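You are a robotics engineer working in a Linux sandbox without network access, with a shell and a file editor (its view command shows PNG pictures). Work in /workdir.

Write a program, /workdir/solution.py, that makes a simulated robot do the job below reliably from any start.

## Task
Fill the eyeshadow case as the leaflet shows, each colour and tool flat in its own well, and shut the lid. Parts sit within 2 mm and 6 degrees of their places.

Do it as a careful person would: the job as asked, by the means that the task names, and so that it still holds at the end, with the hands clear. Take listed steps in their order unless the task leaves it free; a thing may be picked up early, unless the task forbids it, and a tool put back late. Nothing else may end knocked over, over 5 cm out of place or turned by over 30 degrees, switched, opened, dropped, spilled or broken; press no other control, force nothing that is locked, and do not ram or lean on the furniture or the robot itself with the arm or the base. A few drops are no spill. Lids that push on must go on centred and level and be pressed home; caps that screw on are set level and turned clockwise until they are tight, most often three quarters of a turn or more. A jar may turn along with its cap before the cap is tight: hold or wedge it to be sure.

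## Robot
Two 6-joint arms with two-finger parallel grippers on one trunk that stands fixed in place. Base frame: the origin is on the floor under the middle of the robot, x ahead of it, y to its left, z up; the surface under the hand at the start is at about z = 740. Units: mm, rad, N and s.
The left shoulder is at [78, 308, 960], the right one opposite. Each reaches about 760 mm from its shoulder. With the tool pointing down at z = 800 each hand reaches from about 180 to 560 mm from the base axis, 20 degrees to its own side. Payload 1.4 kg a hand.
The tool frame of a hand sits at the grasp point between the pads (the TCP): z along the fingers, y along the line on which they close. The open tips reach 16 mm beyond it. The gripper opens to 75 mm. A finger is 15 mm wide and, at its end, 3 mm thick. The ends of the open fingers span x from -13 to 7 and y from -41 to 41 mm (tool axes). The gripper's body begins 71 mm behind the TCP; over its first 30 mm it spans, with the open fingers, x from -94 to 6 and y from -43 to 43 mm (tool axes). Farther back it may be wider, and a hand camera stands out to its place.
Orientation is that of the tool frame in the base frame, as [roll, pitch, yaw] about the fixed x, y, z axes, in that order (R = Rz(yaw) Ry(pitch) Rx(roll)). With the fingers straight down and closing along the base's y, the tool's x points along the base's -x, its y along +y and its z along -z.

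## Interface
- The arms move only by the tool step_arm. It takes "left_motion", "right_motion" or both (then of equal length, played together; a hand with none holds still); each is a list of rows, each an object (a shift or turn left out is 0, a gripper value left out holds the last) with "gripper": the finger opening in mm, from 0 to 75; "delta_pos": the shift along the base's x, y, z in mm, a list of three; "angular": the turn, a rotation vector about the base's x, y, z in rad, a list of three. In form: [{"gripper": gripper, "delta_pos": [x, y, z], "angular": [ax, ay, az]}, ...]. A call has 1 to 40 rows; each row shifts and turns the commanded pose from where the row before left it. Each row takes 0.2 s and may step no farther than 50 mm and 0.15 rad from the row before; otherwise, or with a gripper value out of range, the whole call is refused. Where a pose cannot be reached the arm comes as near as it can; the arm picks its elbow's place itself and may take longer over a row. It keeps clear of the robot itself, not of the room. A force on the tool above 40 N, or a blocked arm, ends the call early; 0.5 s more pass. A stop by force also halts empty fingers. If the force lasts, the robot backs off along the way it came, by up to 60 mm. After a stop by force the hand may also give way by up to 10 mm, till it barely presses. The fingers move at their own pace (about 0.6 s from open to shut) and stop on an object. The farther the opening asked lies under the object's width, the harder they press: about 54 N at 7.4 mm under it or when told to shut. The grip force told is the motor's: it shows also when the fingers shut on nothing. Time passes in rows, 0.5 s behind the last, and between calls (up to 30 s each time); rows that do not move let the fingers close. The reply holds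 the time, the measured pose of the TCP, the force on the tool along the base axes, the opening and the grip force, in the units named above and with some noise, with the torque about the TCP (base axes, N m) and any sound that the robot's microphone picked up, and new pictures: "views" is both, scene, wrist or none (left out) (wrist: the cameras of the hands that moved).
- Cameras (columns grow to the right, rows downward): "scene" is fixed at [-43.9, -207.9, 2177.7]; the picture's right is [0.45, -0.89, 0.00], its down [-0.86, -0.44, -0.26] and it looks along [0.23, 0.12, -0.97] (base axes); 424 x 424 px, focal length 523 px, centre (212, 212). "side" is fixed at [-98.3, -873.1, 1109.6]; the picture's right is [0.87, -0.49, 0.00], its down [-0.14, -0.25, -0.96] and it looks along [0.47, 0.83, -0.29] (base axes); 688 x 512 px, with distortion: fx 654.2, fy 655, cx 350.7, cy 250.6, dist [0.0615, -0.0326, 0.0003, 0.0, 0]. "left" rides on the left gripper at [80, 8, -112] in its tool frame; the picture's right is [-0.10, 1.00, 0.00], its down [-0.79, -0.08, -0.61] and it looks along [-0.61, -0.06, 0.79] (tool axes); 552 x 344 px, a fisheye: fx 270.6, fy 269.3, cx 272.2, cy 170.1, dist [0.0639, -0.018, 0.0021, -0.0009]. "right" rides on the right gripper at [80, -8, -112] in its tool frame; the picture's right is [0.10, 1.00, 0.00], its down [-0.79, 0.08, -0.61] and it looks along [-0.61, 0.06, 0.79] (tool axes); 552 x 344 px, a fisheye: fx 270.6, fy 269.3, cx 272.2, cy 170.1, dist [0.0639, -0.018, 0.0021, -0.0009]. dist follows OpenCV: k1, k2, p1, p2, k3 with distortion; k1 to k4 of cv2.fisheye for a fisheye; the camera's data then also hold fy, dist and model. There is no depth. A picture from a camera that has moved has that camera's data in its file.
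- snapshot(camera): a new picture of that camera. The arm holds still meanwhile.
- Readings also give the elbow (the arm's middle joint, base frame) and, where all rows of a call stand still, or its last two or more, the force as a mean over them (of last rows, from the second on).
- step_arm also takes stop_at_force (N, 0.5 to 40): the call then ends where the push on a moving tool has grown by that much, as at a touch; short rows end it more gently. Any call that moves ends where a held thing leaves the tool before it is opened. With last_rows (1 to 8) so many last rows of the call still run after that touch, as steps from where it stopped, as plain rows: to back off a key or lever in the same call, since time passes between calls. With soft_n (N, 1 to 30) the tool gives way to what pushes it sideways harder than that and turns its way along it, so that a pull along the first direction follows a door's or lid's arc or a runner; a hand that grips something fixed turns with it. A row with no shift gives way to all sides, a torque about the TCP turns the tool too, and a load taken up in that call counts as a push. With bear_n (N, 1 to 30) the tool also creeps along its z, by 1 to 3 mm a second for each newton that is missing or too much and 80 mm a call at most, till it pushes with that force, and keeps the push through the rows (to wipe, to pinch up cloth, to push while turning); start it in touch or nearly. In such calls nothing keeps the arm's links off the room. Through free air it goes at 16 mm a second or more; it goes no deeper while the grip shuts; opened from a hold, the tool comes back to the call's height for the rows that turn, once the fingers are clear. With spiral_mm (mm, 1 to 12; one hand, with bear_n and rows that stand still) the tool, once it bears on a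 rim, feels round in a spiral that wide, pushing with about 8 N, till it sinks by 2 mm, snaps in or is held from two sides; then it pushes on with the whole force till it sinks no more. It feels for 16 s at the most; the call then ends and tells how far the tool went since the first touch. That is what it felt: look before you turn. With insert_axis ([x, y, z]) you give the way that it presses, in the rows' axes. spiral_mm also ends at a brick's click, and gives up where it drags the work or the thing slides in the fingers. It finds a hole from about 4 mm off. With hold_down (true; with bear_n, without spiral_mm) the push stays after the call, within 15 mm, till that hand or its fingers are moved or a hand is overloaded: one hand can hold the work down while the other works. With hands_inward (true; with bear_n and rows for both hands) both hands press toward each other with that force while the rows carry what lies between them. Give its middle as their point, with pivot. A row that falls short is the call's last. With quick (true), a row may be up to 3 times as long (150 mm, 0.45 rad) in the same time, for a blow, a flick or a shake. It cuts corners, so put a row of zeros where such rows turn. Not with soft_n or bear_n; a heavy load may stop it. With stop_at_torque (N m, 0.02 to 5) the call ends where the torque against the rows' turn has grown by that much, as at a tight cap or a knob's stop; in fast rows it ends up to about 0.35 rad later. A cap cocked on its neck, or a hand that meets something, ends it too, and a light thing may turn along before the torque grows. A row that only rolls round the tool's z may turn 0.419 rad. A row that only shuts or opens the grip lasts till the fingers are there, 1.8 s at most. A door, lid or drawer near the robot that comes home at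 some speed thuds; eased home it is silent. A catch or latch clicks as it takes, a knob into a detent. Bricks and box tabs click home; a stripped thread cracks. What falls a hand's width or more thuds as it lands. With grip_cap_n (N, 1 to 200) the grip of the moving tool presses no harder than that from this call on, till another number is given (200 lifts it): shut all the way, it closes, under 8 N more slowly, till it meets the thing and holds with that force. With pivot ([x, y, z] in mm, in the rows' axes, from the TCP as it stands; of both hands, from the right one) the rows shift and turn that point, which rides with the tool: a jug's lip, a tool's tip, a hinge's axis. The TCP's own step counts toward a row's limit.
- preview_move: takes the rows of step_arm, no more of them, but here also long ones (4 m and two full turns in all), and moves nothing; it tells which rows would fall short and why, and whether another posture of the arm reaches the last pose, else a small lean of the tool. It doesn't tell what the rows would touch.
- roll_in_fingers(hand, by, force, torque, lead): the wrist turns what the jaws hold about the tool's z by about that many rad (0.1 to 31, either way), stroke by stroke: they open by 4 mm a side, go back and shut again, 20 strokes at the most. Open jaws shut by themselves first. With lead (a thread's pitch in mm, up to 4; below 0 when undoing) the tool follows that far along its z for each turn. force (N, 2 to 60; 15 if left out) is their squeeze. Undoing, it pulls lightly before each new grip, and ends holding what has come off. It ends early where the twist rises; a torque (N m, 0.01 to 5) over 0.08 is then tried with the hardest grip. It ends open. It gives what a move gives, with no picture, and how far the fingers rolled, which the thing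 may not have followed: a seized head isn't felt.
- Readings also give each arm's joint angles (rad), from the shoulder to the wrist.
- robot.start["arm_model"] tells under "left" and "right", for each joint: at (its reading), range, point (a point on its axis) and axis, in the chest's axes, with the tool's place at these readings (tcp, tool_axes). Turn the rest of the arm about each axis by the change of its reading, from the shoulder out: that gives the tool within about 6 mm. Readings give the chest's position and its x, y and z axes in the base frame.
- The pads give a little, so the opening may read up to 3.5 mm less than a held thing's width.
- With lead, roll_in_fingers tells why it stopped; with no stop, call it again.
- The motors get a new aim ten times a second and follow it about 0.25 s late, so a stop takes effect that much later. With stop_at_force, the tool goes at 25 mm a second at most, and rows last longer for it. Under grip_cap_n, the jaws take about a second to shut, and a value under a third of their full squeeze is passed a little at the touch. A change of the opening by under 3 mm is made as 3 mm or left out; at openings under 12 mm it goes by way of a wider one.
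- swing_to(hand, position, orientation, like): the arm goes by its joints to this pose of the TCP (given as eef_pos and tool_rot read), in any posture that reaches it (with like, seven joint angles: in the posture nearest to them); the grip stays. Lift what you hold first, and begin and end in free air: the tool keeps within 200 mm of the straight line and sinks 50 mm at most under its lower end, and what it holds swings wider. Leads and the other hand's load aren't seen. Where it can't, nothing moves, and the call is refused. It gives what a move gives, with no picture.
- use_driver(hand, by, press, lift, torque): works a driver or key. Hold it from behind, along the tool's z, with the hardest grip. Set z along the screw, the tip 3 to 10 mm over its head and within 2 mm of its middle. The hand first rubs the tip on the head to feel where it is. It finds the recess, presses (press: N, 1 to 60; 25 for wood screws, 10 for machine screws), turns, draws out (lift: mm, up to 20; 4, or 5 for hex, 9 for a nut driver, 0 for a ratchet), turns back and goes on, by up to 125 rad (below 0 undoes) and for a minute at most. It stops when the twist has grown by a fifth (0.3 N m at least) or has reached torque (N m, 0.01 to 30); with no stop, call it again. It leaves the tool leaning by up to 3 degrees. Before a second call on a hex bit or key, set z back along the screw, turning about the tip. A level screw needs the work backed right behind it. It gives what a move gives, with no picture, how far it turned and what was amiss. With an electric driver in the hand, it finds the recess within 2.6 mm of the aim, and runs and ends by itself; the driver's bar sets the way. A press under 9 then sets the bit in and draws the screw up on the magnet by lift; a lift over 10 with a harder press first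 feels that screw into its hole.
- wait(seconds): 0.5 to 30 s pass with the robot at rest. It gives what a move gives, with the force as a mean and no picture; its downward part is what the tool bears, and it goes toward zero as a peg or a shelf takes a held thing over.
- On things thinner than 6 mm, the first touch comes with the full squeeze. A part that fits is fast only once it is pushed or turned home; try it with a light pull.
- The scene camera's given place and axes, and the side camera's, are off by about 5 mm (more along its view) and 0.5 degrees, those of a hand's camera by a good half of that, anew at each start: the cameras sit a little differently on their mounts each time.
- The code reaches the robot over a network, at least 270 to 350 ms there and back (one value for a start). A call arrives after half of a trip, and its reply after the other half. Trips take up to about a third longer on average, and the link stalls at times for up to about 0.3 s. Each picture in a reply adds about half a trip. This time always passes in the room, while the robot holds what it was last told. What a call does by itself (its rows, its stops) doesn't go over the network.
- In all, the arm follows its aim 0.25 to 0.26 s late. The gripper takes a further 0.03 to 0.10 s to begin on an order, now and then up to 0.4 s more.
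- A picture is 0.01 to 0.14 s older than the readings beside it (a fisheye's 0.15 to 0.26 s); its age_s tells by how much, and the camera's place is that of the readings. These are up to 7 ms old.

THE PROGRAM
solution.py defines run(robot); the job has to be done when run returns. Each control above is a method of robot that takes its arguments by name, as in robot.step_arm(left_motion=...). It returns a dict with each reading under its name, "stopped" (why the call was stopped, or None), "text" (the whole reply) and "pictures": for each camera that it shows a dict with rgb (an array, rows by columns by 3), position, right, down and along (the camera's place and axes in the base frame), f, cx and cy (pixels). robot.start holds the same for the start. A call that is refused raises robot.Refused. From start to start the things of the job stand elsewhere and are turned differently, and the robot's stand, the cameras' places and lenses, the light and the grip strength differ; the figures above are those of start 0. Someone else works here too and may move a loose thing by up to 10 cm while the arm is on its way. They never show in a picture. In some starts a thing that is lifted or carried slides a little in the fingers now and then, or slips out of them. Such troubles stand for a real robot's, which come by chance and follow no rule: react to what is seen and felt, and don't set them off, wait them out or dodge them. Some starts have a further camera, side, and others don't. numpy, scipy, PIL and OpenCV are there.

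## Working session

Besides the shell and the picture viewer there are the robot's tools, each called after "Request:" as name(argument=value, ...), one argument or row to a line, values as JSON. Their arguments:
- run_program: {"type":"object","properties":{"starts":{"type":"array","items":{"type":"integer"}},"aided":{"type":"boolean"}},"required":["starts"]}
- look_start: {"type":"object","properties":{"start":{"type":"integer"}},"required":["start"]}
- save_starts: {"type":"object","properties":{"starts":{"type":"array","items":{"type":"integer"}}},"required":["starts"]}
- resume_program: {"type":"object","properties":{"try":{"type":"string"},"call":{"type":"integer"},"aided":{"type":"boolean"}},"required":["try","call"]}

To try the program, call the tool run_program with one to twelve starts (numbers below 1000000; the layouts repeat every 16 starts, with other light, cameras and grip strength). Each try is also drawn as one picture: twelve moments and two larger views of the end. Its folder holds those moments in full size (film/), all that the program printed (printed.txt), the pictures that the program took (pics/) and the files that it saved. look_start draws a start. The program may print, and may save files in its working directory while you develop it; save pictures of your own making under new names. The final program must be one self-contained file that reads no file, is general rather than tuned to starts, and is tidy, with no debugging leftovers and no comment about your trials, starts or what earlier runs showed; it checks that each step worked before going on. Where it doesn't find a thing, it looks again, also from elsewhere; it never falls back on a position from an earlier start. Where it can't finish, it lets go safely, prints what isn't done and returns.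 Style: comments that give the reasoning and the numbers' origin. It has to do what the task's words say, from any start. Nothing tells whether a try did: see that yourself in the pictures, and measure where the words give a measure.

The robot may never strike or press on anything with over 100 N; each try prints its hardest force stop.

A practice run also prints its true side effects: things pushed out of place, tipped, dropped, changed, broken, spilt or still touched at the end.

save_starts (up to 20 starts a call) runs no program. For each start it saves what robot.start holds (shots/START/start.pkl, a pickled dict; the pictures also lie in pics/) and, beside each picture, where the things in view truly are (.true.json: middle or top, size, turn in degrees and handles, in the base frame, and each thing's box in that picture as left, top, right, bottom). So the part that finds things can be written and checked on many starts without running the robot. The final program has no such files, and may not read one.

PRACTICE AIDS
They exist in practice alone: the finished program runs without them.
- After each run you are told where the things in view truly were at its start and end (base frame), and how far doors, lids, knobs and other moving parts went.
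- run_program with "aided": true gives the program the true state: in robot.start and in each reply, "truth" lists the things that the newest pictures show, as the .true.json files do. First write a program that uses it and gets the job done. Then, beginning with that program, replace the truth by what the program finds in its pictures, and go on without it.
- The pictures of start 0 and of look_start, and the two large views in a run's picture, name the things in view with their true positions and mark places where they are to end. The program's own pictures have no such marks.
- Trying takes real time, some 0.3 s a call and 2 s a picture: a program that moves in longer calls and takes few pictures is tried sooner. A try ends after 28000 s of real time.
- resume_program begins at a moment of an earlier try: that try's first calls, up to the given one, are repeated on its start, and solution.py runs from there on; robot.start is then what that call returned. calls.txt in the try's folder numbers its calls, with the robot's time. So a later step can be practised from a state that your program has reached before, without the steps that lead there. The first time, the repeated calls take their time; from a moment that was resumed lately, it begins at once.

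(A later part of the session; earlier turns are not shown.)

```bash
cd /workdir; cat dev/p3_arm.py dev/p4_pans.py
```

```text
# ---------------------------------------------------------------- an arm and its camera

class Arm:
    """An arm's readings and what has been learnt of where it truly is.

    The unknowns, with their likely size: the case's place and yaw as this arm sees it, the zero errors of five
    joints (the swivel's is part of the case's place), the sag of three, and the camera's shift and turn on its
    mount. Angles are in 0.01 rad, so that all are of one order. The sizes are the robot's given tolerances; play,
    friction and stiffness are what its readings show against the commands.
    """
    SPREAD = np.array([15, 15, 4, 5] + [2, 2, 4, 4, 4] + [1, 1, 1] + [2.5] * 3 + [0.4] * 3)
    PLAY = np.array([2.5, 0, 0, 0, 1.5, 1.5]) * 1e-3  # rad to either side between motor and link
    FRICTION = np.array([7, 16, 15, 13, 9, 9]) * 1e-3  # rad by which each joint trails its aim
    STIFFNESS = np.array([75, 75, 75, 10, 10, 10]) * 1e3  # N mm per rad between aim and joint
    # The readings give the camera's place only roughly rounded; this is their mean (place, turn in degrees).
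    MOUNT = {"left": ([80.1, 7.9, -112.8], [-28.43, -31.38, 91.77]),
             "right": ([80.0, -7.9, -112.9], [-30.56, -27.72, 81.10])}

    def __init__(self, name, start):
        self.name, self.side = name, 1 if name == "left" else -1
        self.chain = Chain(start["arm_model"][name], np.array(start["chest position"]), np.array(start["chest axes"]))
        self.origin, self.yaw = np.zeros(3), 0.0
        self.errors = np.zeros(len(self.SPREAD))
        self.learnt = self.errors.copy()
        self.board, self.lens = np.full(3, 128.0), None  # the board's colour as last seen, and any one view
        self.lag = np.array([-self.FRICTION, self.FRICTION])
        self.motors = None
        self.read(start)
        self.command, self.opening = self.chain.forward(self.q), min(self.width, 75.0)
        self.adrift = True  # the robot's own idea of the command may differ by some millimetres
        self.steps = 0  # rows since the two were last made to agree
        self.refused = []  # postures that the robot would not take

    def read(self, reply):
        R = Rotation.from_euler("xyz", reply[self.name + "_tool_rot"]).as_matrix()
        motors = self.chain.inverse(np.array(reply[self.name + "_eef_pos"], float), R)[0]
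        # A link stays behind until its motor has crossed the play.
        self.q = motors if self.motors is None else np.clip(self.q, motors - self.PLAY, motors + self.PLAY)
        self.motors = motors
        self.width, self.squeeze = float(reply[self.name + "_grip_width"]), float(reply[self.name + "_grip_force"])

    def bend(self, q, errors):
        """True less read joint angles: the zero errors, and sag that grows with each link's lever."""
        links = np.cumsum(((q - self.chain.at) * self.chain.sense + self.chain.zero)[1:4])
        levers = np.cumsum((np.sin(links) * [0.5, 0.5, 0.5])[::-1])[::-1]
        return 0.01 * np.r_[0, errors[4:7] + errors[9:12] * levers, errors[7:9]]

    def pose(self, q=None, errors=None):
        """The tool's true place and axes."""
        q, errors = self.q if q is None else q, self.errors if errors is None else errors
        p, R = self.chain.forward(q + self.bend(q, errors))
        back = turn([0, 0, -self.yaw - 0.01 * errors[3]])
        return back @ (p - self.origin - errors[:3]), back @ R

    def joints(self, p, R):
        """The readings at which the tool has this pose, and the reach to spare there."""
        forth = turn([0, 0, self.yaw + 0.01 * self.errors[3]])
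        q, spare = self.chain.inverse(forth @ p + self.origin + self.errors[:3], forth @ R)
        return q - self.bend(q - self.bend(q, self.errors), self.errors), spare

    def mount(self, errors=None):
        """The camera's place and axes in the tool frame."""
        errors = self.errors if errors is None else errors
        place, turned = self.MOUNT[self.name]
        return place + errors[12:15], turn(0.01 * errors[15:18]) @ turn(rad(turned))

    def camera(self, q, errors=None):
        (p, R), (place, axes) = self.pose(q, errors), self.mount(errors)
        return p + R @ place, R @ axes

    def view(self, picture):
        """A picture just taken, with its camera's true place and the gripper masked."""
        view = View(picture)
        view.q, view.width = self.q.copy(), self.width
        self.place(view)
        board = board_colour(view)
        view.board = self.board = self.board if board is None else board
        return view

    def place(self, view, margin=3):
        """Give a view its camera's place by the present errors, and mask the gripper with a margin in pixels."""
        view.p, view.R = self.camera(view.q)
        view.hidden[:] = 0
        shapes = [np.array([[7, y, z] for y in (-48, 0, 48) for z in (-100, -57)])]
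        for side in (-1, 1):
            inner, outer, rear, knee, heel, pad = finger_corners(view.width, side)
            down = np.array([0, side * 7, -18])
            shapes += [[inner, outer, rear, knee, (rear + pad) / 2],
                       [knee, (rear + pad) / 2, pad, pad + [-20, 0, -22], heel, heel + down, heel + [0, 0, -50]]]
        for shape in shapes:
            uv = view.pixel(np.array(shape), *self.mount())
            cv2.fillConvexPoly(view.hidden, cv2.convexHull(np.round(uv).astype(np.int32)), 1)
        view.hidden = cv2.dilate(view.hidden, np.ones((2 * margin + 1,) * 2, np.uint8))

    def calibrate(self, case_views, finger_views, reaches):
        """Fit the unknowns to the case's outline and to the fingers' own; gives the share of the first that fits."""
        for reach in reaches:
            fingers, cases = [], []
            for view in finger_views:
                view.p, view.R = self.mount()
                view.hidden[:] = 0
                fingers.append((view, *find_steps(view, finger_outline(view.width), min(reach, 3))))
            for view in case_views:
                self.place(view)
                cases.append((view, *find_steps(view, case_outline(view.p), reach)))

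            def misfit(errors):
                # The joints' play blurs the case's evidence, the fingers' is sharp: it is weighted fourfold.
                mount = self.mount(errors)
                return np.concatenate(
                    [((v.pixel(X, *self.camera(v.q, errors)) - uv) * n).sum(1) for v, X, uv, n in cases]
                    + [4 * ((v.pixel(X, *mount) - uv) * n).sum(1) for v, X, uv, n in fingers])

            self.errors = solve(misfit, self.errors, self.SPREAD, 4.0, max(1.5, reach / 4), rounds=1)
        hits = (np.abs(misfit(self.errors)[:sum(len(c[1]) for c in cases)]) < 1.5).sum()
        return hits / max(1, sum(v.shows(v.pixel(case_outline(v.p)[:, 0]), 6).sum() for v in case_views))

    def trim(self, view, empty):
        """Fit the case's place, and the arm's last errors, to the edges of the case and of these wells in one picture.

        Gives the view relative to the case, or None if the case is not about there.
        """
        spread = np.array([3, 3, 1.5, 0.8, 0.15, 0.15, 0.45, 0.45, 0.25])

        def state(x):
            errors = self.learnt + np.r_[0, 0, x[3], 0, x[4:], np.zeros(9)]
            return case.p + np.r_[x[:2], 0], case.R @ turn(0.01 * x[2] * UP), errors

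        def eye(x):
            at, axes, errors = state(x)
            p, R = self.camera(view.q, errors)
            return (p - at) @ axes, axes.T @ R

        def attempt(reaches):
            x = np.zeros(len(spread))
            for reach in reaches:
                near.p, near.R = eye(x)
                wells = [well_outline(near.p, name) for name in empty if reach < 4]
                edge = np.concatenate([case_outline(near.p)] + wells)
                X, uv, n = find_steps(near, edge, reach)
                x = solve(lambda x: ((near.pixel(X, *eye(x)) - uv) * n).sum(1),
                          x, spread, 1.0, max(0.5, reach / 6), rounds=1)
            hits = (np.abs(((near.pixel(X, *eye(x)) - uv) * n).sum(1)) < 1).sum()
            return hits / max(near.shows(near.pixel(edge[:, 0]), 6).sum(), 30), x

        # A wide search may lock on to the bright things just inside the edge, a narrow one may miss the edge.
        near = copy.copy(view)
        support, x = max(map(attempt, ((5, 3, 2.5), (8, 5, 3, 2.5), (14, 7, 3, 2.5))), key=lambda found: found[0])
        near.p, near.R = eye(x)
        LOG('trim', x, support) #DEV
        if support < 0.5:
            return None
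        case.p, case.R, self.errors = state(x)
        view.p, view.R = self.camera(view.q)
        return near

    def base(self):
        """A point on the swivel's axis."""
        return turn([0, 0, -self.yaw - 0.01 * self.errors[3]]) @ (self.chain.base - self.origin - self.errors[:3])

    def bearing(self, p):
        return np.arctan2(*(p - self.base())[1::-1])

    def leeway(self, q):
        """How far the hand is from where the robot, going by its readings, would refuse to take it.

        That is the plate on which the arms stand, their swivels and the post between them (sizes by preview_move).
        """
        p, R = self.chain.forward(q)
        x, y, z = (p + HAND @ R.T).T
        bx, by, bz = self.chain.base
        plate = outside(np.c_[x - bx, z - bz], np.array([-300, -300]), np.array([116, -58]))
        return min(plate.min(), np.hypot(x - bx, np.abs(y) - abs(by)).min() - 80, np.hypot(x, y).min() - 50)

    def effort(self, p, R):
        """How awkward a pose is: infinite out of reach, growing near the ends of the reach and of the joints."""
        q, spare = self.joints(p, R)
        room = np.minimum(q - self.chain.range[:, 0], self.chain.range[:, 1] - q).min()
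        if spare < 2 or room < 0.06 or any(np.abs(q - bad).max() < 0.1 for bad in self.refused):
            return np.inf
        leeway = self.leeway(q) if (turn(self.yaw * UP) @ p + self.origin)[0] < 380 else np.inf
        ends = np.maximum(0, 1 - np.array([spare / 40, room / 0.4, leeway / 30])) ** 2 @ [5, 3, 6]
        return ends + 0.15 * q[5] ** 2 + (np.arccos(np.clip(-R[2, 2], -1, 1)) / 0.6) ** 2 if leeway > 7 else np.inf

    def nearest(self, p, R):
        """Joints for a pose, drawn in toward the base as far as the reach demands."""
        for _ in range(4):
            q, spare = self.joints(p, R)
            if spare >= 1.5:
                break
            p = p - (2 - spare) * 1.1 * heading(self.bearing(p))
        return np.clip(q, self.chain.range[:, 0] + 0.03, self.chain.range[:, 1] - 0.03)

    def lead(self, change, share=1.0):
        """How far beyond a goal the aim must lie for friction to let each joint get there."""
        full = np.where(change > 0, self.lag[1] + self.PLAY, self.lag[0] - self.PLAY)
        return share * full * np.tanh(np.abs(change) / 0.002)

    def levers(self, point):
        """How a point that rides with the tool moves with each joint, in mm per rad."""
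        p, R = self.pose()
        moved = [self.pose(self.q + 1e-4 * e) for e in np.eye(6)]
        return np.array([at + axes @ ((point - p) @ R) - point for at, axes in moved]) / 1e-4

    def rows(self, aims, opening):
        """Pairs of a row of step_arm and the pose that it commands, along these aims and within a row's limits.

        The robot drops steps of a small fraction of a millimetre, so these are saved up for a later row.
        """
        low = self.chain.range[:, 0] + [0.02, 0.02, 0.06, 0.02, 0.02, 0.02]
        last, (at, axes), pairs = self.aim, self.command, []
        for goal in np.clip(aims, low, self.chain.range[:, 1] - 0.02):
            p, R = self.chain.forward(goal)
            count = max(np.linalg.norm(p - at) / 47, np.linalg.norm(turn_of(R @ axes.T)) / 0.14)
            for last in np.linspace(last, goal, 2 if count <= 1 else int(1.5 * count) + 2)[1:]:
                p, R = self.chain.forward(last)
                shift, turned = (p - at).round(1), turn_of(R @ axes.T).round(3)
                shift, turned = shift * (np.abs(shift).max() > 0.45), turned * (np.abs(turned).max() > 0.0025)
                at, axes = at + shift, turn(turned) @ axes
                row = {"delta_pos": shift.tolist(), "angular": turned.tolist(), "gripper": opening}
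                pairs.append((row, (at, axes)))
        return pairs

    @property
    def aim(self):
        """The joint angles that the motors are told."""
        return self.chain.inverse(*self.command)[0]

    def paced(self, corners, speed):
        """Aims along a polygon in joint space, starting and ending gently; `speed` is the top one in mm a row."""
        legs = [np.linspace(a, b, 8, endpoint=False) for a, b in zip([self.aim, *corners], corners)]
        fine = np.concatenate(legs + [corners[-1:]])
        poses = [self.chain.forward(q) for q in fine]
        turning = min(0.13, speed / 150)
        steps = [max(np.linalg.norm(b[0] - a[0]) / speed, np.linalg.norm(turn_of(b[1] @ a[1].T)) / turning, 1e-6)
                 for a, b in zip(poses, poses[1:])]
        # Near full stretch a small shift takes a large turn of the elbow, which would set the arm swinging.
        way = np.r_[0, np.cumsum(np.maximum(steps, np.abs(np.diff(fine[:, 2])) * 200 / speed))]
        count = int(np.ceil(way[-1] + min(3, 2 * np.sqrt(way[-1]))))
        pace = np.minimum(np.minimum(np.arange(count), np.arange(count)[::-1]) + 0.5, 3)
        marks = np.cumsum(pace) / pace.sum() * way[-1]
        return np.array([np.interp(marks, way, joint) for joint in fine.T]).T

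    def find_fingers(self, view):
        """Slide the mount till the fingers' outline lies on that in the picture, then fit it."""
        edge, best = finger_outline(view.width), (-np.inf, None)
        for dx in np.arange(-9, 9.1, 1.5):
            for dy in np.arange(-8, 8.1):
                self.errors[12:14] = dx, dy
                view.p, view.R = self.mount()
                uv, n = across(view, edge)
                contrast = view.sample(view.grey, uv + 2 * n) - view.sample(view.grey, uv - 2 * n)
                best = max(best, (np.minimum(contrast, 40).sum(), (dx, dy)))
        self.errors[12:14] = best[1]
        self.calibrate([], [view], (3, 3))

    def find_case(self, view, span):
        """Shift and turn the case till its outline has dark inside and light outside."""
        self.place(view, 6)
        outline = [(cv2.GaussianBlur(view.grey, (0, 0), 2), case_outline(view.p)[::2])]
        shift, yaw, _ = match(view, outline, around(0, span, 4), around(0, span, 4), around(0, span / 400, 0.02), 5)
        self.shift(shift)
        self.errors[3] += 100 * yaw

    def shift(self, by):
        """Allow for the camera's seeing things off by so much from where they are."""
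        self.errors[:3] += turn([0, 0, self.yaw + 0.01 * self.errors[3]]) @ by


# ---------------------------------------------------------------- finding pans

# Brightness, and two colour differences that count double: the metal round the powder has every brightness.
< truncated lines 275-330 >
... sign * np.sqrt(1 - (s[1] / s[0]) ** 2) * vt[1]])).T
            yield view.p + frame @ np.r_[middle, 1000] / s[0], np.c_[long, -short, np.cross(short, long)]


class Sight:
    """Where a face's outline runs in one picture: going outward, the first clear step away from its colour.

    Blur moves that step inward by some 0.2 mm, more or less so with colour and lens: `grow` is this likely error.
    """
    grow = -0.2
    sway = 1.2  # pixels by which the whole picture may be off against a later one

    def __init__(self, view, shape, p, R, reach):
        self.view, self.edge = view, shape.edge
        inner = view.pixel(p + np.concatenate([shape.edge[::2, 0] * 0.3, shape.edge[:, 0] * 0.62]) @ R.T)
        inner = view.sample(view.rgb, inner[view.shows(inner, 1)])
        uv, n = across(view, placed(self.edge, p, R))
        seen = view.shows(uv - n * reach, 2) & view.shows(uv + n * 2, 2)
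        self.index, self.uv, self.n = np.zeros(0, int), uv[:0], n[:0]
        self.shown, self.colour, self.rim = seen.mean(), np.ones(3), 0.0
        if len(inner) < 12 or seen.sum() < 8:
            return
        self.colour = np.median(inner, axis=0)
        s, rgb = profiles(view, view.rgb, uv[seen], n[seen], reach)
        change = ndi.gaussian_filter1d((rgb - self.colour) @ OPPONENT, 2.0, axis=1)
        offset, good = self.steps(s, change)
        self.index = np.nonzero(seen)[0][good]
        self.uv, self.n = (uv[seen] + n[seen] * offset[:, None])[good], n[seen][good]
        if good.any():
            self.rim = np.median(np.where(np.abs(s - offset[:, None]) < 1.2, change[..., 0], -np.inf).max(1)[good])

    def steps(self, s, change):
        slope = 4 * np.gradient(np.linalg.norm(change, axis=2), axis=1)
        least = np.maximum(0.4 * slope.max(1, keepdims=True), 2.5)
        top = (slope >= least) & (slope >= np.roll(slope, -1, 1)) & (slope >= np.roll(slope, 1, 1))
        first = top[:, 2:].argmax(1) + 2
        offset, height = peaks(s, np.where(np.arange(len(s)) <= first[:, None] + 1, slope, 0))
        return offset, height >= least[:, 0]

    def misfit(self, p, R, grow, shift=0.0):
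        edge = self.edge[self.index]
        return ((self.view.pixel(p + (edge[:, 0] + grow * edge[:, 2]) @ R.T) + shift - self.uv) * self.n).sum(1)


class RimSight(Sight):
    """Against the dark case, the outer edge of the bright rim is the plainer one: the steepest fall in brightness."""
    grow = 0.6

    def steps(self, s, change):
        offset, fall = peaks(s, -4 * np.gradient(change[..., 0], axis=1))
        return offset, fall > 4


class ToolSight(Sight):
    """Where a handle's outline runs in one picture: the steepest fall of its tinge."""
    grow = 0.0

    def __init__(self, view, shape, p, R, reach):
        self.view, self.edge = view, shape.outline((view.p - p) @ R)
        uv, n = across(view, placed(self.edge, p, R))
        seen = view.shows(uv - n * 2, 2) & view.shows(uv + n * 2, 2)
        s, tinge = profiles(view, shape.tinge(view), uv, n, reach)
        offset, fall = peaks(s, -4 * ndi.gaussian_filter1d(tinge, 2.5, axis=1, order=1))
        good = seen & (fall > 0.05)
        self.index, self.shown = np.nonzero(good)[0], seen.mean()
        self.uv, self.n = (uv + n * offset[:, None])[good], n[good]


class Fit:
    """The pose of a face that best explains some sights, held near (p, R) within `spread` (mm and 0.01 rad).

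    Each outline may be too large or small by `give` mm.
    """

    def __init__(self, shape, sights, p, R, spread, floor=None, give=0.3, steady=False):
        count = len(sights)

        def pose(x):
            return p + x[:3], R @ turn(0.01 * x[3:6])

        def misfit(x):
            at, axes = pose(x)
            shifts = np.r_[x[6 + count:], 0, 0].reshape(-1, 2)
            out = [s.misfit(at, axes, s.grow + grow, shift) for s, grow, shift in zip(sights, x[6:], shifts)]
            if floor is not None:
                out.append(np.full(25, 0.2 * (shape.hull(at, axes)[:, 2].min() - floor)))
            return np.concatenate(out)

        spread = np.r_[spread, np.full(count, give), np.repeat([0.4 if steady else s.sway for s in sights[:-1]], 2)]
        if shape.tool:
            spread[3] = 0.01  # a turn about its own axis does not show
        x = solve(misfit, np.zeros(len(spread)), spread, 0.7, 0.5, rounds=3)
        self.shape, self.sights, (self.p, self.R), self.grow = shape, sights, pose(x), sights[-1].grow + x[5 + count]
        r = misfit(x)
        found = sum(len(s.index) for s in sights)
        shown = sum(s.shown * len(s.edge) for s in sights)
        self.support = (np.abs(r[:found]) < (1.2 if shape.tool else 0.7)).sum() / max(shown, 1)
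        self.cost = 0.5 * np.log1p((r / 0.5) ** 2).sum() + 0.8 * (shown - found) + ((x / spread) ** 2).sum()
        self.tilt = np.arccos(np.clip(self.R[2, 2], -1, 1))


FREE = np.array([30, 30, 30, 50, 50, 50])
FLAT = np.array([30, 30, 1.0, 1.0, 1.0, 50])


def levelled(R):
    return turn([0, 0, np.arctan2(R[1, 0], R[0, 0])])


def rest(shape, sights, p, R):
    """The likeliest way in which a pan near this pose rests: flat on a surface, or leaning with its foot on one."""
    eye, fits = sights[-1].view.p, []
    for floor in (TABLE_Z, BOARD_Z, 0.0, WELL_Z, WELL_Z + HEIGHT) + (REST_Z,) * shape.tool:
        for axes, spread in ((levelled(R), FLAT), (R, FREE)):
            flat = spread is FLAT
            rise = -shape.hull(np.zeros(3), axes)[:, 2].min()
            scale = (floor + rise - eye[2]) / (p[2] - eye[2])
            at = eye + (p - eye) * scale
            hull = shape.hull(at, axes)
            foot = at if flat else hull[hull[:, 2].argmin()]
            surface = 0.0 if floor > BOARD_Z else floor
            borne = outside(at, *RESTS) < 0 if floor == REST_Z else ground(foot, -4) <= surface <= ground(foot, 4)
            if borne and floor in (0.0, WELL_Z) and (flat or floor == WELL_Z):
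                borne = case.sinks(hull if flat else foot) == (floor == WELL_Z)
            if abs(scale - 1) > 0.17 or not borne or (flat and R[2, 2] < 0.9):
                continue
            fit = Fit(shape, sights, at, axes, spread, None if flat else floor)
            hull = shape.hull(fit.p, fit.R)
            # Nothing reaches into the board, though what lies against its edge may seem to by the arm's error.
            fit.cost += max(0, (np.minimum(ground(hull, -9 if flat else -2), BOARD_Z) - hull[:, 2]).max() - 1.5) ** 2
            # It seldom lies on top of others, or on the board among the rests.
            fit.cost += 6 * (floor > 0) + 4 * (shape.tool and floor == BOARD_Z and outside(at, *RESTS) < 0)
            # A pan can only lean where there is an edge to lean on.
            if not flat:
                propped = floor > BOARD_Z or (ground(hull, 3).max() > floor and fit.tilt > 0.2)
                fit.cost += 3 if propped or fit.tilt > 1.35 else 9
            fit.floor, fit.flat = floor, flat
            fits.append(fit)
    return min(fits, key=lambda f: f.cost, default=None)


def unlike(colour, other, dim=0.0):
    """How much two colours differ. Shade changes the hue little, the brightness much, the more so by `dim`."""
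    colour, other = np.maximum(colour, 0.01), np.maximum(other, 0.01)
    shade = np.log(colour.sum() / other.sum())
    hue = np.log((colour / np.exp(shade) + 0.2) / (other + 0.2))
    return np.hypot(np.linalg.norm(hue) / 0.05, (shade + 0.2 * dim) / (0.16 + 0.08 * dim))


def misfits(shape, colour, dim=0.0):
    """How badly each name fits a colour."""
    names = {**{n: c for n, c in COLOUR.items() if SHAPE[n] is shape}, **OTHERS}
    return {name: unlike(colour, known, dim) for name, known in names.items()}


def surroundings(fit):
    """The colour just beyond a face, on the sides where the pan's own wall does not show."""
    view, edge = fit.sights[-1].view, placed(fit.shape.edge, fit.p, fit.R)
    uv = view.pixel(edge[:, 0] + 3.5 * edge[:, 2])
    uv = uv[view.shows(uv, 2) & ((unit(view.p - edge[:, 0]) * edge[:, 2]).sum(1) < 0.12)]
    return np.median(view.sample(view.rgb, uv), axis=0) / view.board if len(uv) > 4 else np.ones(3)


def named(fit):
    """Give a fit its name, and a doubt that is 1 to 3 for a good sight from near."""
    sight = fit.sights[-1]
    fit.doubt = 8 * (1 - fit.support) + np.linalg.norm(fit.p - sight.view.p) / 200
    if fit.shape.tool:
        fit.name = next(name for name in TOOLS if TOOLS[name] is fit.shape)
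        return fit
    colour, beyond, on_case = sight.colour / sight.view.board, surroundings(fit), case.distance(fit.p) < 0
    contrast = unlike(colour, beyond)
    # Where the board round it lies in the hand's shadow, so does the pan.
    if ground(fit.p, -20) == ground(fit.p, 25) == BOARD_Z:
        colour = colour / np.clip(beyond.mean() / 0.95, 0.7, 1)
    fit.misfits = misfits(fit.shape, colour, max(fit.tilt, 1.0 * on_case))
    fit.name, misfit = min(fit.misfits.items(), key=lambda item: item[1])
    # Only its bright rim tells the black pan from a well, whose floor looks like the case however that shines.
    if fit.name in ("black", "well") or on_case and contrast < 2:
        rimmed = sight.rim > 0.08 * sight.view.board.mean() and fit.grow < sight.grow + 0.9
        fit.name = "black" if rimmed and fit.name in ("black", "well") else "well"
    # A patch in the colour of what is round it is more often wood grain or a label than a pan.
    fit.doubt += misfit + 2.5 * max(0, 1 - contrast)
    return fit


def may_be(fit, name):
    """Whether a face could have this colour. In shadow or aslant, white, grey and bare metal look much alike."""
    if named(fit).name in (name, "well") or name == "black":
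        return fit.name == name
    if fit.tilt > 0.4 and {fit.name, name} < {*NEUTRAL, "metal"}:
        return True
    return fit.misfits[name] < min(fit.misfits.values()) + 1.8


def follow(view, shape, p, R, reaches=(3.5, 2.5), spread=FREE, give=0.4, floor=None, dark=False, support=0.7):
    """The thing near a guessed pose, by whichever kind of outline is the cleaner; None if it is not there."""
    fits = []
    dark = dark or case.distance(view.on_level(view.pixel(p), 0.0)) < 10
    for kind in (ToolSight,) if shape.tool else (Sight, RimSight) if dark else (Sight,):
        at, axes = p, R
        for reach in reaches:
            fit = Fit(shape, [kind(view, shape, at, axes, reach)], p, R, spread, floor, give)
            at, axes = fit.p, fit.R
            if fit.support < 0.4:
                break
        fits += [fit] * int(fit.support > support)
    return min(fits, key=lambda fit: fit.cost, default=None)


def distinct(fits):
    """Of some poses of one thing, best first, those that truly differ."""
    fits = sorted(fits, key=lambda f: f.cost / len(f.shape.edge))
    return [f for k, f in enumerate(fits)
            if f.shape is fits[0].shape and all(f.R[:, 2] @ g.R[:, 2] < 0.99 for g in fits[:k])]


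def find_pans(view, near=None, radius=0.0):
    """All faces in a picture, or those round a place, each as the list of its possible poses, best first."""
    found = []
    for uv in patches(view):
        spot = view.on_level(uv.mean(0), BOARD_Z)
        away = np.linalg.norm(spot - view.p)
        if near is not None and np.linalg.norm((spot - near)[:2]) > radius + 20 or view.p[2] < 0.3 * away:
            continue
        fits = []
        colour = np.median(view.sample(view.rgb, (uv + uv.mean(0)) / 2), axis=0) / view.board
        for shape in (ROUND, DEEP):
            if min(min(misfits(shape, colour, dim).values()) for dim in (0, 1.2)) > 6:
                continue
            # A patch ends two to four pixels inside its edge, the farther the stronger the contrast.
            for p, R in (pose for pixels in (2.2, 3.7) for pose in poses_of(view, widened(uv, pixels), shape)):
                if any(f.shape is shape and f.support > 0.9 and f.R[:, 2] @ R[:, 2] > 0.96 for f in fits):
                    continue
                well_sized = abs(np.linalg.norm(p - view.p) / away - 1) < 0.3
                if well_sized and R[2, 2] > -0.3 and unit(view.p - p) @ R[:, 2] > 0.22:
                    fit = follow(view, shape, p, R, give=0.01)
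                    fit = fit and fit.sights[0].shown > 0.6 and rest(shape, fit.sights, fit.p, fit.R)
                    if fit and fit.support > 0.7 and fit.R[2, 2] > -0.25 and unit(view.p - fit.p) @ fit.R[:, 2] > 0.22:
                        fits.append(named(fit))
        fits = distinct(f for f in fits if f.name != "well" and f.doubt < 8)
        found += [fits] * bool(fits)
    found.sort(key=lambda fits: fits[0].cost)
    return [f for k, f in enumerate(found) if all(np.linalg.norm(f[0].p - g[0].p) > 9 for g in found[:k])]


def find_tools(view):
    """The tools in a picture: streaks of a handle's tinge and size, with something that stands out beyond one end."""
    found = []
    for shape in TOOLS.values():
        tinge = cv2.morphologyEx(shape.tinge(view), cv2.MORPH_CLOSE, np.ones((5, 5)))
        fits = []
        for level in (0.42, 0.58, 0.74):
            streaks = ((tinge > level) & (view.hidden == 0)).astype(np.uint8)
            _, labels, stats, _ = cv2.connectedComponentsWithStats(streaks)
            for k in np.nonzero((stats[:, 4] > 150) & (stats[:, 4] < 6000))[0]:
                X = view.on_level(np.argwhere(labels == k)[:, ::-1], 0.0)
                along = np.linalg.svd(X - X.mean(0), full_matrices=False)[2][0]
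                low, high = np.percentile(X @ along, [1, 99])
                scale = np.ptp(shape.stations) / (high - low + 1)
                if not 0.8 < scale < 1.25 or not 1.2 < (X @ np.cross(UP, along)).std() < 4.5:
                    continue
                middle = X.mean(0) + along * ((low + high) / 2 - X.mean(0) @ along)
                middle = view.p + (middle - view.p) * min(scale, 1.15)
                ways = []
                for way in (along, -along):
                    p = middle - way * shape.stations[[0, -1]].mean()
                    sides = np.array([[0], [-7], [7]]) * np.cross(UP, way)
                    beyond = p + np.arange(26, 35, 2.0)[:, None, None] * way + sides
                    shade = np.log(np.maximum(view.sample(view.rgb, view.pixel(beyond)), 0) / view.board + 0.2)
                    contrast = np.linalg.norm((shade[:, 1:] - shade[:, :1]) @ OPPONENT, axis=2)
                    ways.append((contrast.min(1).mean(), p, way))
                (butt, _, _), (tip, p, way) = sorted(ways, key=lambda w: w[0])
                fit = follow(view, shape, p + UP * HEIGHT / 2, np.c_[way, np.cross(UP, way), UP], (5, 3, 2.5),
                             FREE * [1, 1, 1, 1, 0.1, 1], 0.2)
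                fit = fit and fit.sights[0].shown > 0.93 and rest(shape, fit.sights, fit.p, fit.R)
                if fit and fit.support > 0.7 and tip > 0.1:
                    fits.append(named(fit))
                    fit.doubt += 4 * butt / tip
        found += [[min(fits, key=lambda f: f.doubt)]] if fits else []
    return found
```

```bash
cd /workdir; cat dev/p8_find.py; ls -la dev/col2.pkl; cat dev/t_col2.py; ps aux | grep python | head
```

```text
# ---------------------------------------------------------------- seeing where things are

class Finder(Mover):
    """The arms as carriers of their cameras, and a memory of what these have seen."""

    def __init__(self, robot):
        super().__init__(robot)
        self.seen = []  # for each loose thing its possible poses, best first
        self.carried = set()  # the names of those that have been picked up

    def set_up(self):
        """Find the case and the leaflet from above, then get to know each arm and what lies on its side."""
        for arm in self.arms:
            self.park(arm)
        for _ in range(3):
            p, yaw, leaflet, score = find_station(self.robot.snapshot(camera="scene")["pictures"]["scene"])
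            if score > 0.45:
                break
        else:
            raise Stuck("the case is not in the scene camera's picture")
        LOG('station', p, yaw, leaflet, score) #DEV
        for arm in self.arms:
            arm.origin, arm.yaw = p, yaw
        case.p, case.R = np.zeros(3), np.eye(3)
        self.room = Room(leaflet, [arm.base() for arm in self.arms])
        for arm in self.arms:
            self.calibrate(arm)

    def calibrate(self, arm):
        """Learn the arm's and the camera's errors: from the fingers over the light board, then from the case."""
        def from_above(x, y, z, yaw, opening, pitch=0):
            p = np.array([x, y * arm.side, z], float)
            poses = [(p, tool_axes(arm.bearing(p) + yaw * arm.side, rad(a))) for a in range(pitch, 50, 4)]
            self.travel(arm, *min(poses, key=lambda pose: arm.effort(*pose)), opening)
            return self.look(arm)

        fingers = [from_above(-30, 250, 110, 0.3, 75)]
        self.grip(arm, 30)
        fingers.append(self.look(arm))
        arm.find_fingers(fingers[0])
        # The first picture has to show an end of the case, or it could be anywhere along its sides.
        for first in ((-40, 150, 150, 0, 75), (-20, 190, 190, -0.6, 75), (-70, 90, 190, 0.6, 75)):
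            arm.errors[:12], cases = 0, []
            for stop in (first, (-10, 60, 75, 0.8, 45), (0, 40, 70, -0.5, 45), (-10, 110, 65, 1.3, 45),
                         (10, 100, 100, -1.0, 45), (30, 10, 60, 0.2, 45, 24), (20, 130, 50, 0.4, 45)):
                cases.append(from_above(*stop))
                arm.find_case(cases[-1], 64 if len(cases) == 1 else 24)
                arm.calibrate(cases, fingers, (14, 8, 5))
            support = arm.calibrate(cases, fingers, (3, 3))
            LOG('calibrated', arm.name, support, arm.errors) #DEV
            if support > 0.75:
                break
        else:
            raise Stuck(f"the {arm.name} camera does not agree with its arm")
        arm.learnt, arm.lens = arm.errors.copy(), cases[-1]
        for view in fingers[:1] + cases[::2]:
            arm.place(view)
            view.board = board_colour(view) if board_colour(view) is not None else view.board
            self.note(view)
        for x, y in ((235, 250), (-70, 280), (-90, 90)):
            self.note(self.look_at(arm, np.array([x, y * arm.side, BOARD_Z]), 270))

    def note(self, view, near=None, radius=0.0):
        """Enter the things in a picture, or those round a place; a better sight replaces an earlier one of its spot."""
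        # The leaflet's drawings and the robot's own parts can look like pans.
        found = [fits for fits in find_pans(view, near, radius) + find_tools(view)
                 if self.room.fixed(view.on_level(view.pixel(fits[0].p), TABLE_Z + 20)) > -8
                 and not self.at_home(fits[0])]
        for fits in found:
            self.weigh(fits)
            # There is one of each tool, so two sights of it that are less than its length apart are of one spot.
            same = [old for old in self.seen
                    if np.linalg.norm(old[0].p - fits[0].p) < (60 if old[0].name == fits[0].name in TOOLS else 14)]
            # From behind, a pan on its rim mirrors other colours; that sight must not keep out the one of its face.
            worse = [old for old in same if fits[0].doubt < old[0].doubt + 1.5 * (near is not None)]
            if all(old in worse or old[0].name != fits[0].name for old in same):
                self.seen = [old for old in self.seen if old not in worse] + [fits]
        self.forget()
        LOG('note', [(f[0].name, *f[0].p.round().astype(int).tolist(), round(np.degrees(f[0].tilt)), str(round(f[0].doubt, 1))) for f in found if f[0].doubt < 5]) #DEV
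        return found

    def at_home(self, fit):
        """Whether a sight is of a thing that is known to be in its well."""
        view = fit.sights[-1].view
        spot = view.on_level(view.pixel(fit.p), WELL_Z + HEIGHT)
        return any(SHAPE[name].distance(spot, *case.seat(name)) < 1 + 6 * SHAPE[name].tool for name in self.room.filled)

    def weigh(self, fits):
        """Add to each sight what else is known."""
        for fit in fits:
            # Once the true white or grey is in its well, what looks like it can only be a pan's bare back.
            if fit.name in NEUTRAL and fit.name in self.room.filled:
                fit.name = "metal"
            # The case's dark slots make shapes of their own. Little lies on it but what has been carried there.
            unlikely = case.distance(fit.p) < 0 and (fit.name not in self.carried or fit.tilt > 0.9)
            fit.doubt += 3 * (self.room.fixed(fit.p) < -3 or unlikely)

    def expect(self, fit, name, p, R):
        """Enter a thing where it has just been let go, to be looked for there first, and from its powder's side."""
        guess = copy.copy(fit)
        if fit.name == "metal":
            p, R = p - HEIGHT * R[:, 2], R * [1, -1, -1]
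        guess.name, guess.p, guess.R, guess.sights, guess.doubt, guess.flat = name, p, R, [], 3.9, False
        self.seen.append([guess])
        self.forget()

    def forget(self, place=None):
        """Drop what was seen at a place, and renew the list of what the hands must keep off."""
        if place is not None:
            self.seen = [fits for fits in self.seen if np.linalg.norm((fits[0].p - place)[:2]) > 14]
        best = {fit.name: fit for fit in sorted((fits[0] for fits in self.seen), key=lambda f: -f.doubt)
                if fit.name not in self.room.filled}
        self.room.loose = [f[0] for f in self.seen if f[0].doubt < (5 if f[0] is best.get(f[0].name) else 3)]

    def nearer_arm(self, p):
        return min(self.arms, key=lambda arm: np.linalg.norm((p - arm.base())[:2]) - 60 * (arm is self.busy))

    def inspect(self, fits):
        """Look at a thing from near, and from a second side if one picture leaves its pose open. None if it is gone."""
        arm, earlier = self.nearer_arm(fits[0].p), [copy.copy(sight) for sight in fits[0].sights[-1:]]
        arm.errors = arm.learnt.copy()
        # The earlier sight may be from afar and from the other arm, yet it helps to tell which way a pan leans.
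        for sight in earlier:
            sight.sway = 4.0
        sights, eyes, chances = earlier[:], [sight.view.p for sight in earlier], 1 + (fits[0].doubt < 4)
        for _ in range(4):
            place, rivals = fits[0].p, [f for f in fits if f.cost < fits[0].cost + 12]
            self.forget(place)
            self.room.loose.append(fits[0])
            try:
                view = self.look_at(arm, place, facing=[f.R[:, 2] for f in rivals[:2]], avoid=eyes,
                                    opening=max(arm.opening, 45))
            except Stuck:
                return None
            eyes.append(view.p)
            new = [f for f in self.note(view, place, 110) if np.linalg.norm(f[0].p - place) < 16]
            chances = np.inf if new else chances - 1
            if not chances:
                return None
            if not new:
                continue
            new = min(new, key=lambda f: f[0].doubt + (f[0].name != fits[0].name))
            shape = new[0].shape
            alike = new[0].name == fits[0].name != "metal" and new[0].floor == fits[0].floor
            if new[0].flat and fits[0].flat and alike:
                return new[0]
            if shape is not fits[0].shape:
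                sights, fits = [], []
            sights.append(new[0].sights[-1])
            joint = [rest(shape, sights, f.p, f.R) for f in new + fits * (not shape.tool)]
            fits = distinct(f for f in joint if f and f.support > 0.7 and named(f).name != "well")
            self.weigh(fits)
            if not fits:
                fits, sights = new, sights[-1:]
            elif sum(s not in earlier for s in sights) > 1:
                break
        self.forget(fits[0].p)
        self.seen.append(fits[:1])
        self.forget()
        return fits[0]

    def search(self, last):
        """Pictures that between them show each spot in reach from above and, for a pan on its rim, from six sides.

        Each is the one that shows the most of what is yet unseen; spots near a thing's `last` place count most.
        """
        def grid(xs, ys, z):
            return np.array([[x, y, z] for x in xs for y in ys], float)

        X = grid(range(-150, 341, 35), range(-490, 491, 35), BOARD_Z)
        in_reach = np.min([np.linalg.norm(X - a.base(), axis=1) for a in self.arms], 0) < 760
        X = X[(self.room.fixed(X + 12 * UP) > 0) & in_reach]
        sides = np.array([UP, *map(heading, np.arange(6) * np.pi / 3)])
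        unseen = (0.05 + np.exp(-np.square(X - last).sum(1) / 130 ** 2))[:, None] * [8, 1, 1, 1, 1, 1, 1]
        stops = []
        for arm in self.arms:
            arm.errors = arm.learnt.copy()
            for p in grid(range(-150, 271, 105), range(-525, 526, 105), 70):
                for R in (tool_axes(arm.bearing(p) + rad(a), rad(b))
                          for a in (0, -55, 55, -100, 100) for b in (-25, 0, 20, 40)):
                    if arm.effort(p, R) < 5 and self.room.crowding(p - 10 * UP, R, 45) == 0:
                        eye, axes = arm.camera(arm.joints(p, R)[0])
                        near = np.linalg.norm(eye - X, axis=1) < 310
                        clear = arm.lens.shows(arm.lens.pixel(X, eye, axes), 25) & near
                        stops.append((arm, p, R, clear[:, None] & (unit(eye - X) @ sides.T > 0.48)))
        for _ in range(40):
            worth = [unseen[shown].sum() / (1 + np.linalg.norm(p - arm.pose()[0]) / 900 + 0.5 * (arm is not self.busy))
                     for arm, p, _, shown in stops]
            arm, p, R, shown = stops.pop(int(np.argmax(worth)))
            arm.errors = arm.learnt.copy()
            if self.travel(arm, p, R, 45):
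                unseen[shown] *= 0.2
                yield self.look(arm)

    def find(self, name, last):
        """A thing's pose from near; or that of a pan of its shape which shows only its metal back.

        The longer the search, the more doubtful the sights that are followed up. Bare metal can look like white or
        grey, so white is taken late, and so is metal while one of the two is wanted.
        """
        def doubt(fit):
            extra = {name: 1.5 * (name == "white"),
                     "metal": max(2, fit.doubt - 0.5) + 2 * (name in NEUTRAL and fit.flat)}
            return fit.doubt + extra.get(fit.name, np.inf) if fit.shape is SHAPE[name] else np.inf

        views, limit, inspected = self.search(last), 4.5, []
        for _ in range(70):
            fits = min(self.seen, key=lambda fits: doubt(fits[0]), default=None)
            if fits and doubt(fits[0]) < limit:
                if fits[0] in inspected:
                    return fits[0]
                fit = self.inspect(fits)
                inspected.append(fit)
                if fit is None or fit.doubt > 5.5:
                    self.forget((fit or fits[0]).p)
                if fit is None and doubt(fits[0]) < 3.5:
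                    views = self.search(fits[0].p)
                continue
            view = next(views, None)
            if view is None:
                break
            self.note(view)
            limit = min(limit + 0.2, 8)
        raise Stuck(f"the {name} is not to be seen")

    def trim(self, arm, view, but=None):
        """Renew the case's place by a picture. The wells that are empty help, but for the one being filled."""
        return arm.trim(view, [name for name in WELL if name not in self.room.filled and name != but])

    def find_case(self, arm):
        """Look for the case from higher up, as far round its last place as it may have been moved."""
        for distance in (260, 330):
            view = self.look_at(arm, case.p, distance)
            edge = placed(case_outline(case.local(view.p))[::3], np.zeros(3), case.R)
            case.p, yaw, _ = match(view, [(cv2.GaussianBlur(view.grey, (0, 0), 2), edge)], around(case.p[0], 120, 5),
                                   around(case.p[1], 120, 5), around(0, 0.6, 0.04), 6)
            case.R = turn(yaw * UP) @ case.R
            LOG('case found at', case.p, yaw) #DEV
            if self.trim(arm, view):
                return
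        raise Stuck("the case is not to be seen")

    def sits(self, arm, view, name):
        """Whether a thing lies in its well, by this picture and, if that leaves it open, by more from other sides.

        In the well it has 1 mm of play. With an edge on the rim it would be 3.8 mm higher at that side.
        """
        shape, sights, eyes = SHAPE[name], [], []
        while True:
            fit = seated(self.trim(arm, view, name), name)
            if fit:
                sights += fit.sights
                amiss = misplaced(Fit(shape, sights, WELL[name], SEATED, AT_WELL, WELL_Z, 0.4, steady=True), name)
                LOG('sits?', name, len(sights), amiss, fit.p - WELL[name], np.degrees(fit.R[:2, 2]), fit.grow, fit.support) #DEV
                # One picture cannot tell a raised end of a tool from one that lies aside.
                if len(sights) > shape.tool and amiss < 1.5 + 0.2 * len(sights):
                    self.forget(case.seat(name)[0])
                    self.room.filled.append(name)
                    return True
                if len(sights) > shape.tool and amiss > 5 - len(sights):
                    return False
            else: #DEV
                LOG('sits?', name, 'no outline') #DEV
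            eyes.append(view.p)
            if len(eyes) == 2 + bool(sights):
                return False
            view = self.look_at(arm, case.seat(name)[0], 150, facing=[unit([-0.6, 0, 1])] * shape.tool, avoid=eyes,
                                opening=max(arm.opening, 45))


AT_WELL = np.array([3, 3, 3, 12, 12, 4])


def seated(view, name):
    """A thing at its well, in a view that is relative to the case; None if it does not show there."""
    fit = view and follow(view, SHAPE[name], WELL[name], SEATED, (7, 4, 2.5), AT_WELL, floor=WELL_Z, dark=True)
    return fit if fit and fit.sights[0].shown > 0.6 and may_be(fit, name) else None


def misplaced(fit, name):
    """By how many mm a thing at its well is higher at one side, or off the middle.

    A pan that is not home shows it by its tilt, a tool, whose thin tip can overhang the rim, by its place; so the
    other measure is given some grace.
    """
    rise, off = np.ptp(fit.shape.corners @ fit.R[2]), np.linalg.norm((fit.p - WELL[name])[:2])
    return max(rise - 0.9, off) if fit.shape.tool else max(rise, off - 0.7)
-rw-r--r-- 1 agent agent 9895 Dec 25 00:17 dev/col2.pkl
from lib import *
import lib,re,json
sys.path.insert(0,'..')
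from tr import truth
G=find_pans.__globals__
_m=G['misfits']
out=[]
runs=[os.path.basename(d) for d in sorted(glob.glob('../runs/038_*')+glob.glob('../runs/03[0-4]_*')+glob.glob('../runs/02[7-9]_*')) if os.path.exists(d+'/rec.pkl')]
t0=time.time()
for run in runs[::-1]:
    if time.time()-t0>420: break
    try: r,get,calls=loadrun(run)
    except Exception as e: continue
    s=int(run.split('start')[1])%16; T={}
    taken={}
    for l in open(f'../runs/{run}/log.txt'):
        w=l.split()
        if len(w)>3 and w[2]=='DONE': taken.setdefault(w[3],int(w[0]))
    for n,t in truth(s).items():
        n=n.replace(' eyeshadow pan','').replace('deep ','').replace(' pan','')
        if 25<t['tilt']<150 and n in COLOUR: T[n]=turn([0,0,-r['yaw']])@(np.array(t['centre'])-r['origin'])
    cnt={}
    for c in calls:
        a,v=get(c,False)
        for n,P in T.items():
            if c>taken.get(n,9999)-25 or cnt.get(n,0)>=6 or np.linalg.norm(v.p-P)>230 or not v.shows(v.pixel(P),20) or v.width<40: continue
            G['misfits']=lambda shape,colour,dim=0:{k:min(x,1) for k,x in _m(shape,colour,dim).items() if k!='well'}
            F=[x[0] for x in find_pans(v,P,5)]
            G['misfits']=_m
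            for f in F:
                if np.linalg.norm(f.p-4.5*f.R[:,2]-P)<8 and f.tilt>0.4 and f.shape is SHAPE[n] and f.support>.85:
                    out.append((run,c,n,f.tilt,f.sights[-1].colour/v.board,f.p,f.R[:,2],unit(v.p-f.p))); cnt[n]=cnt.get(n,0)+1
    pickle.dump(out,open('col2.pkl','wb'))
print(len(out),run)
agent    14862  0.0  0.0   7696  3224 ?        S    00:16   0:00 timeout 560 python3 t_col2.py
agent    14955  0.0  0.0   4320  2596 ?        S    00:17   0:00 grep python
```

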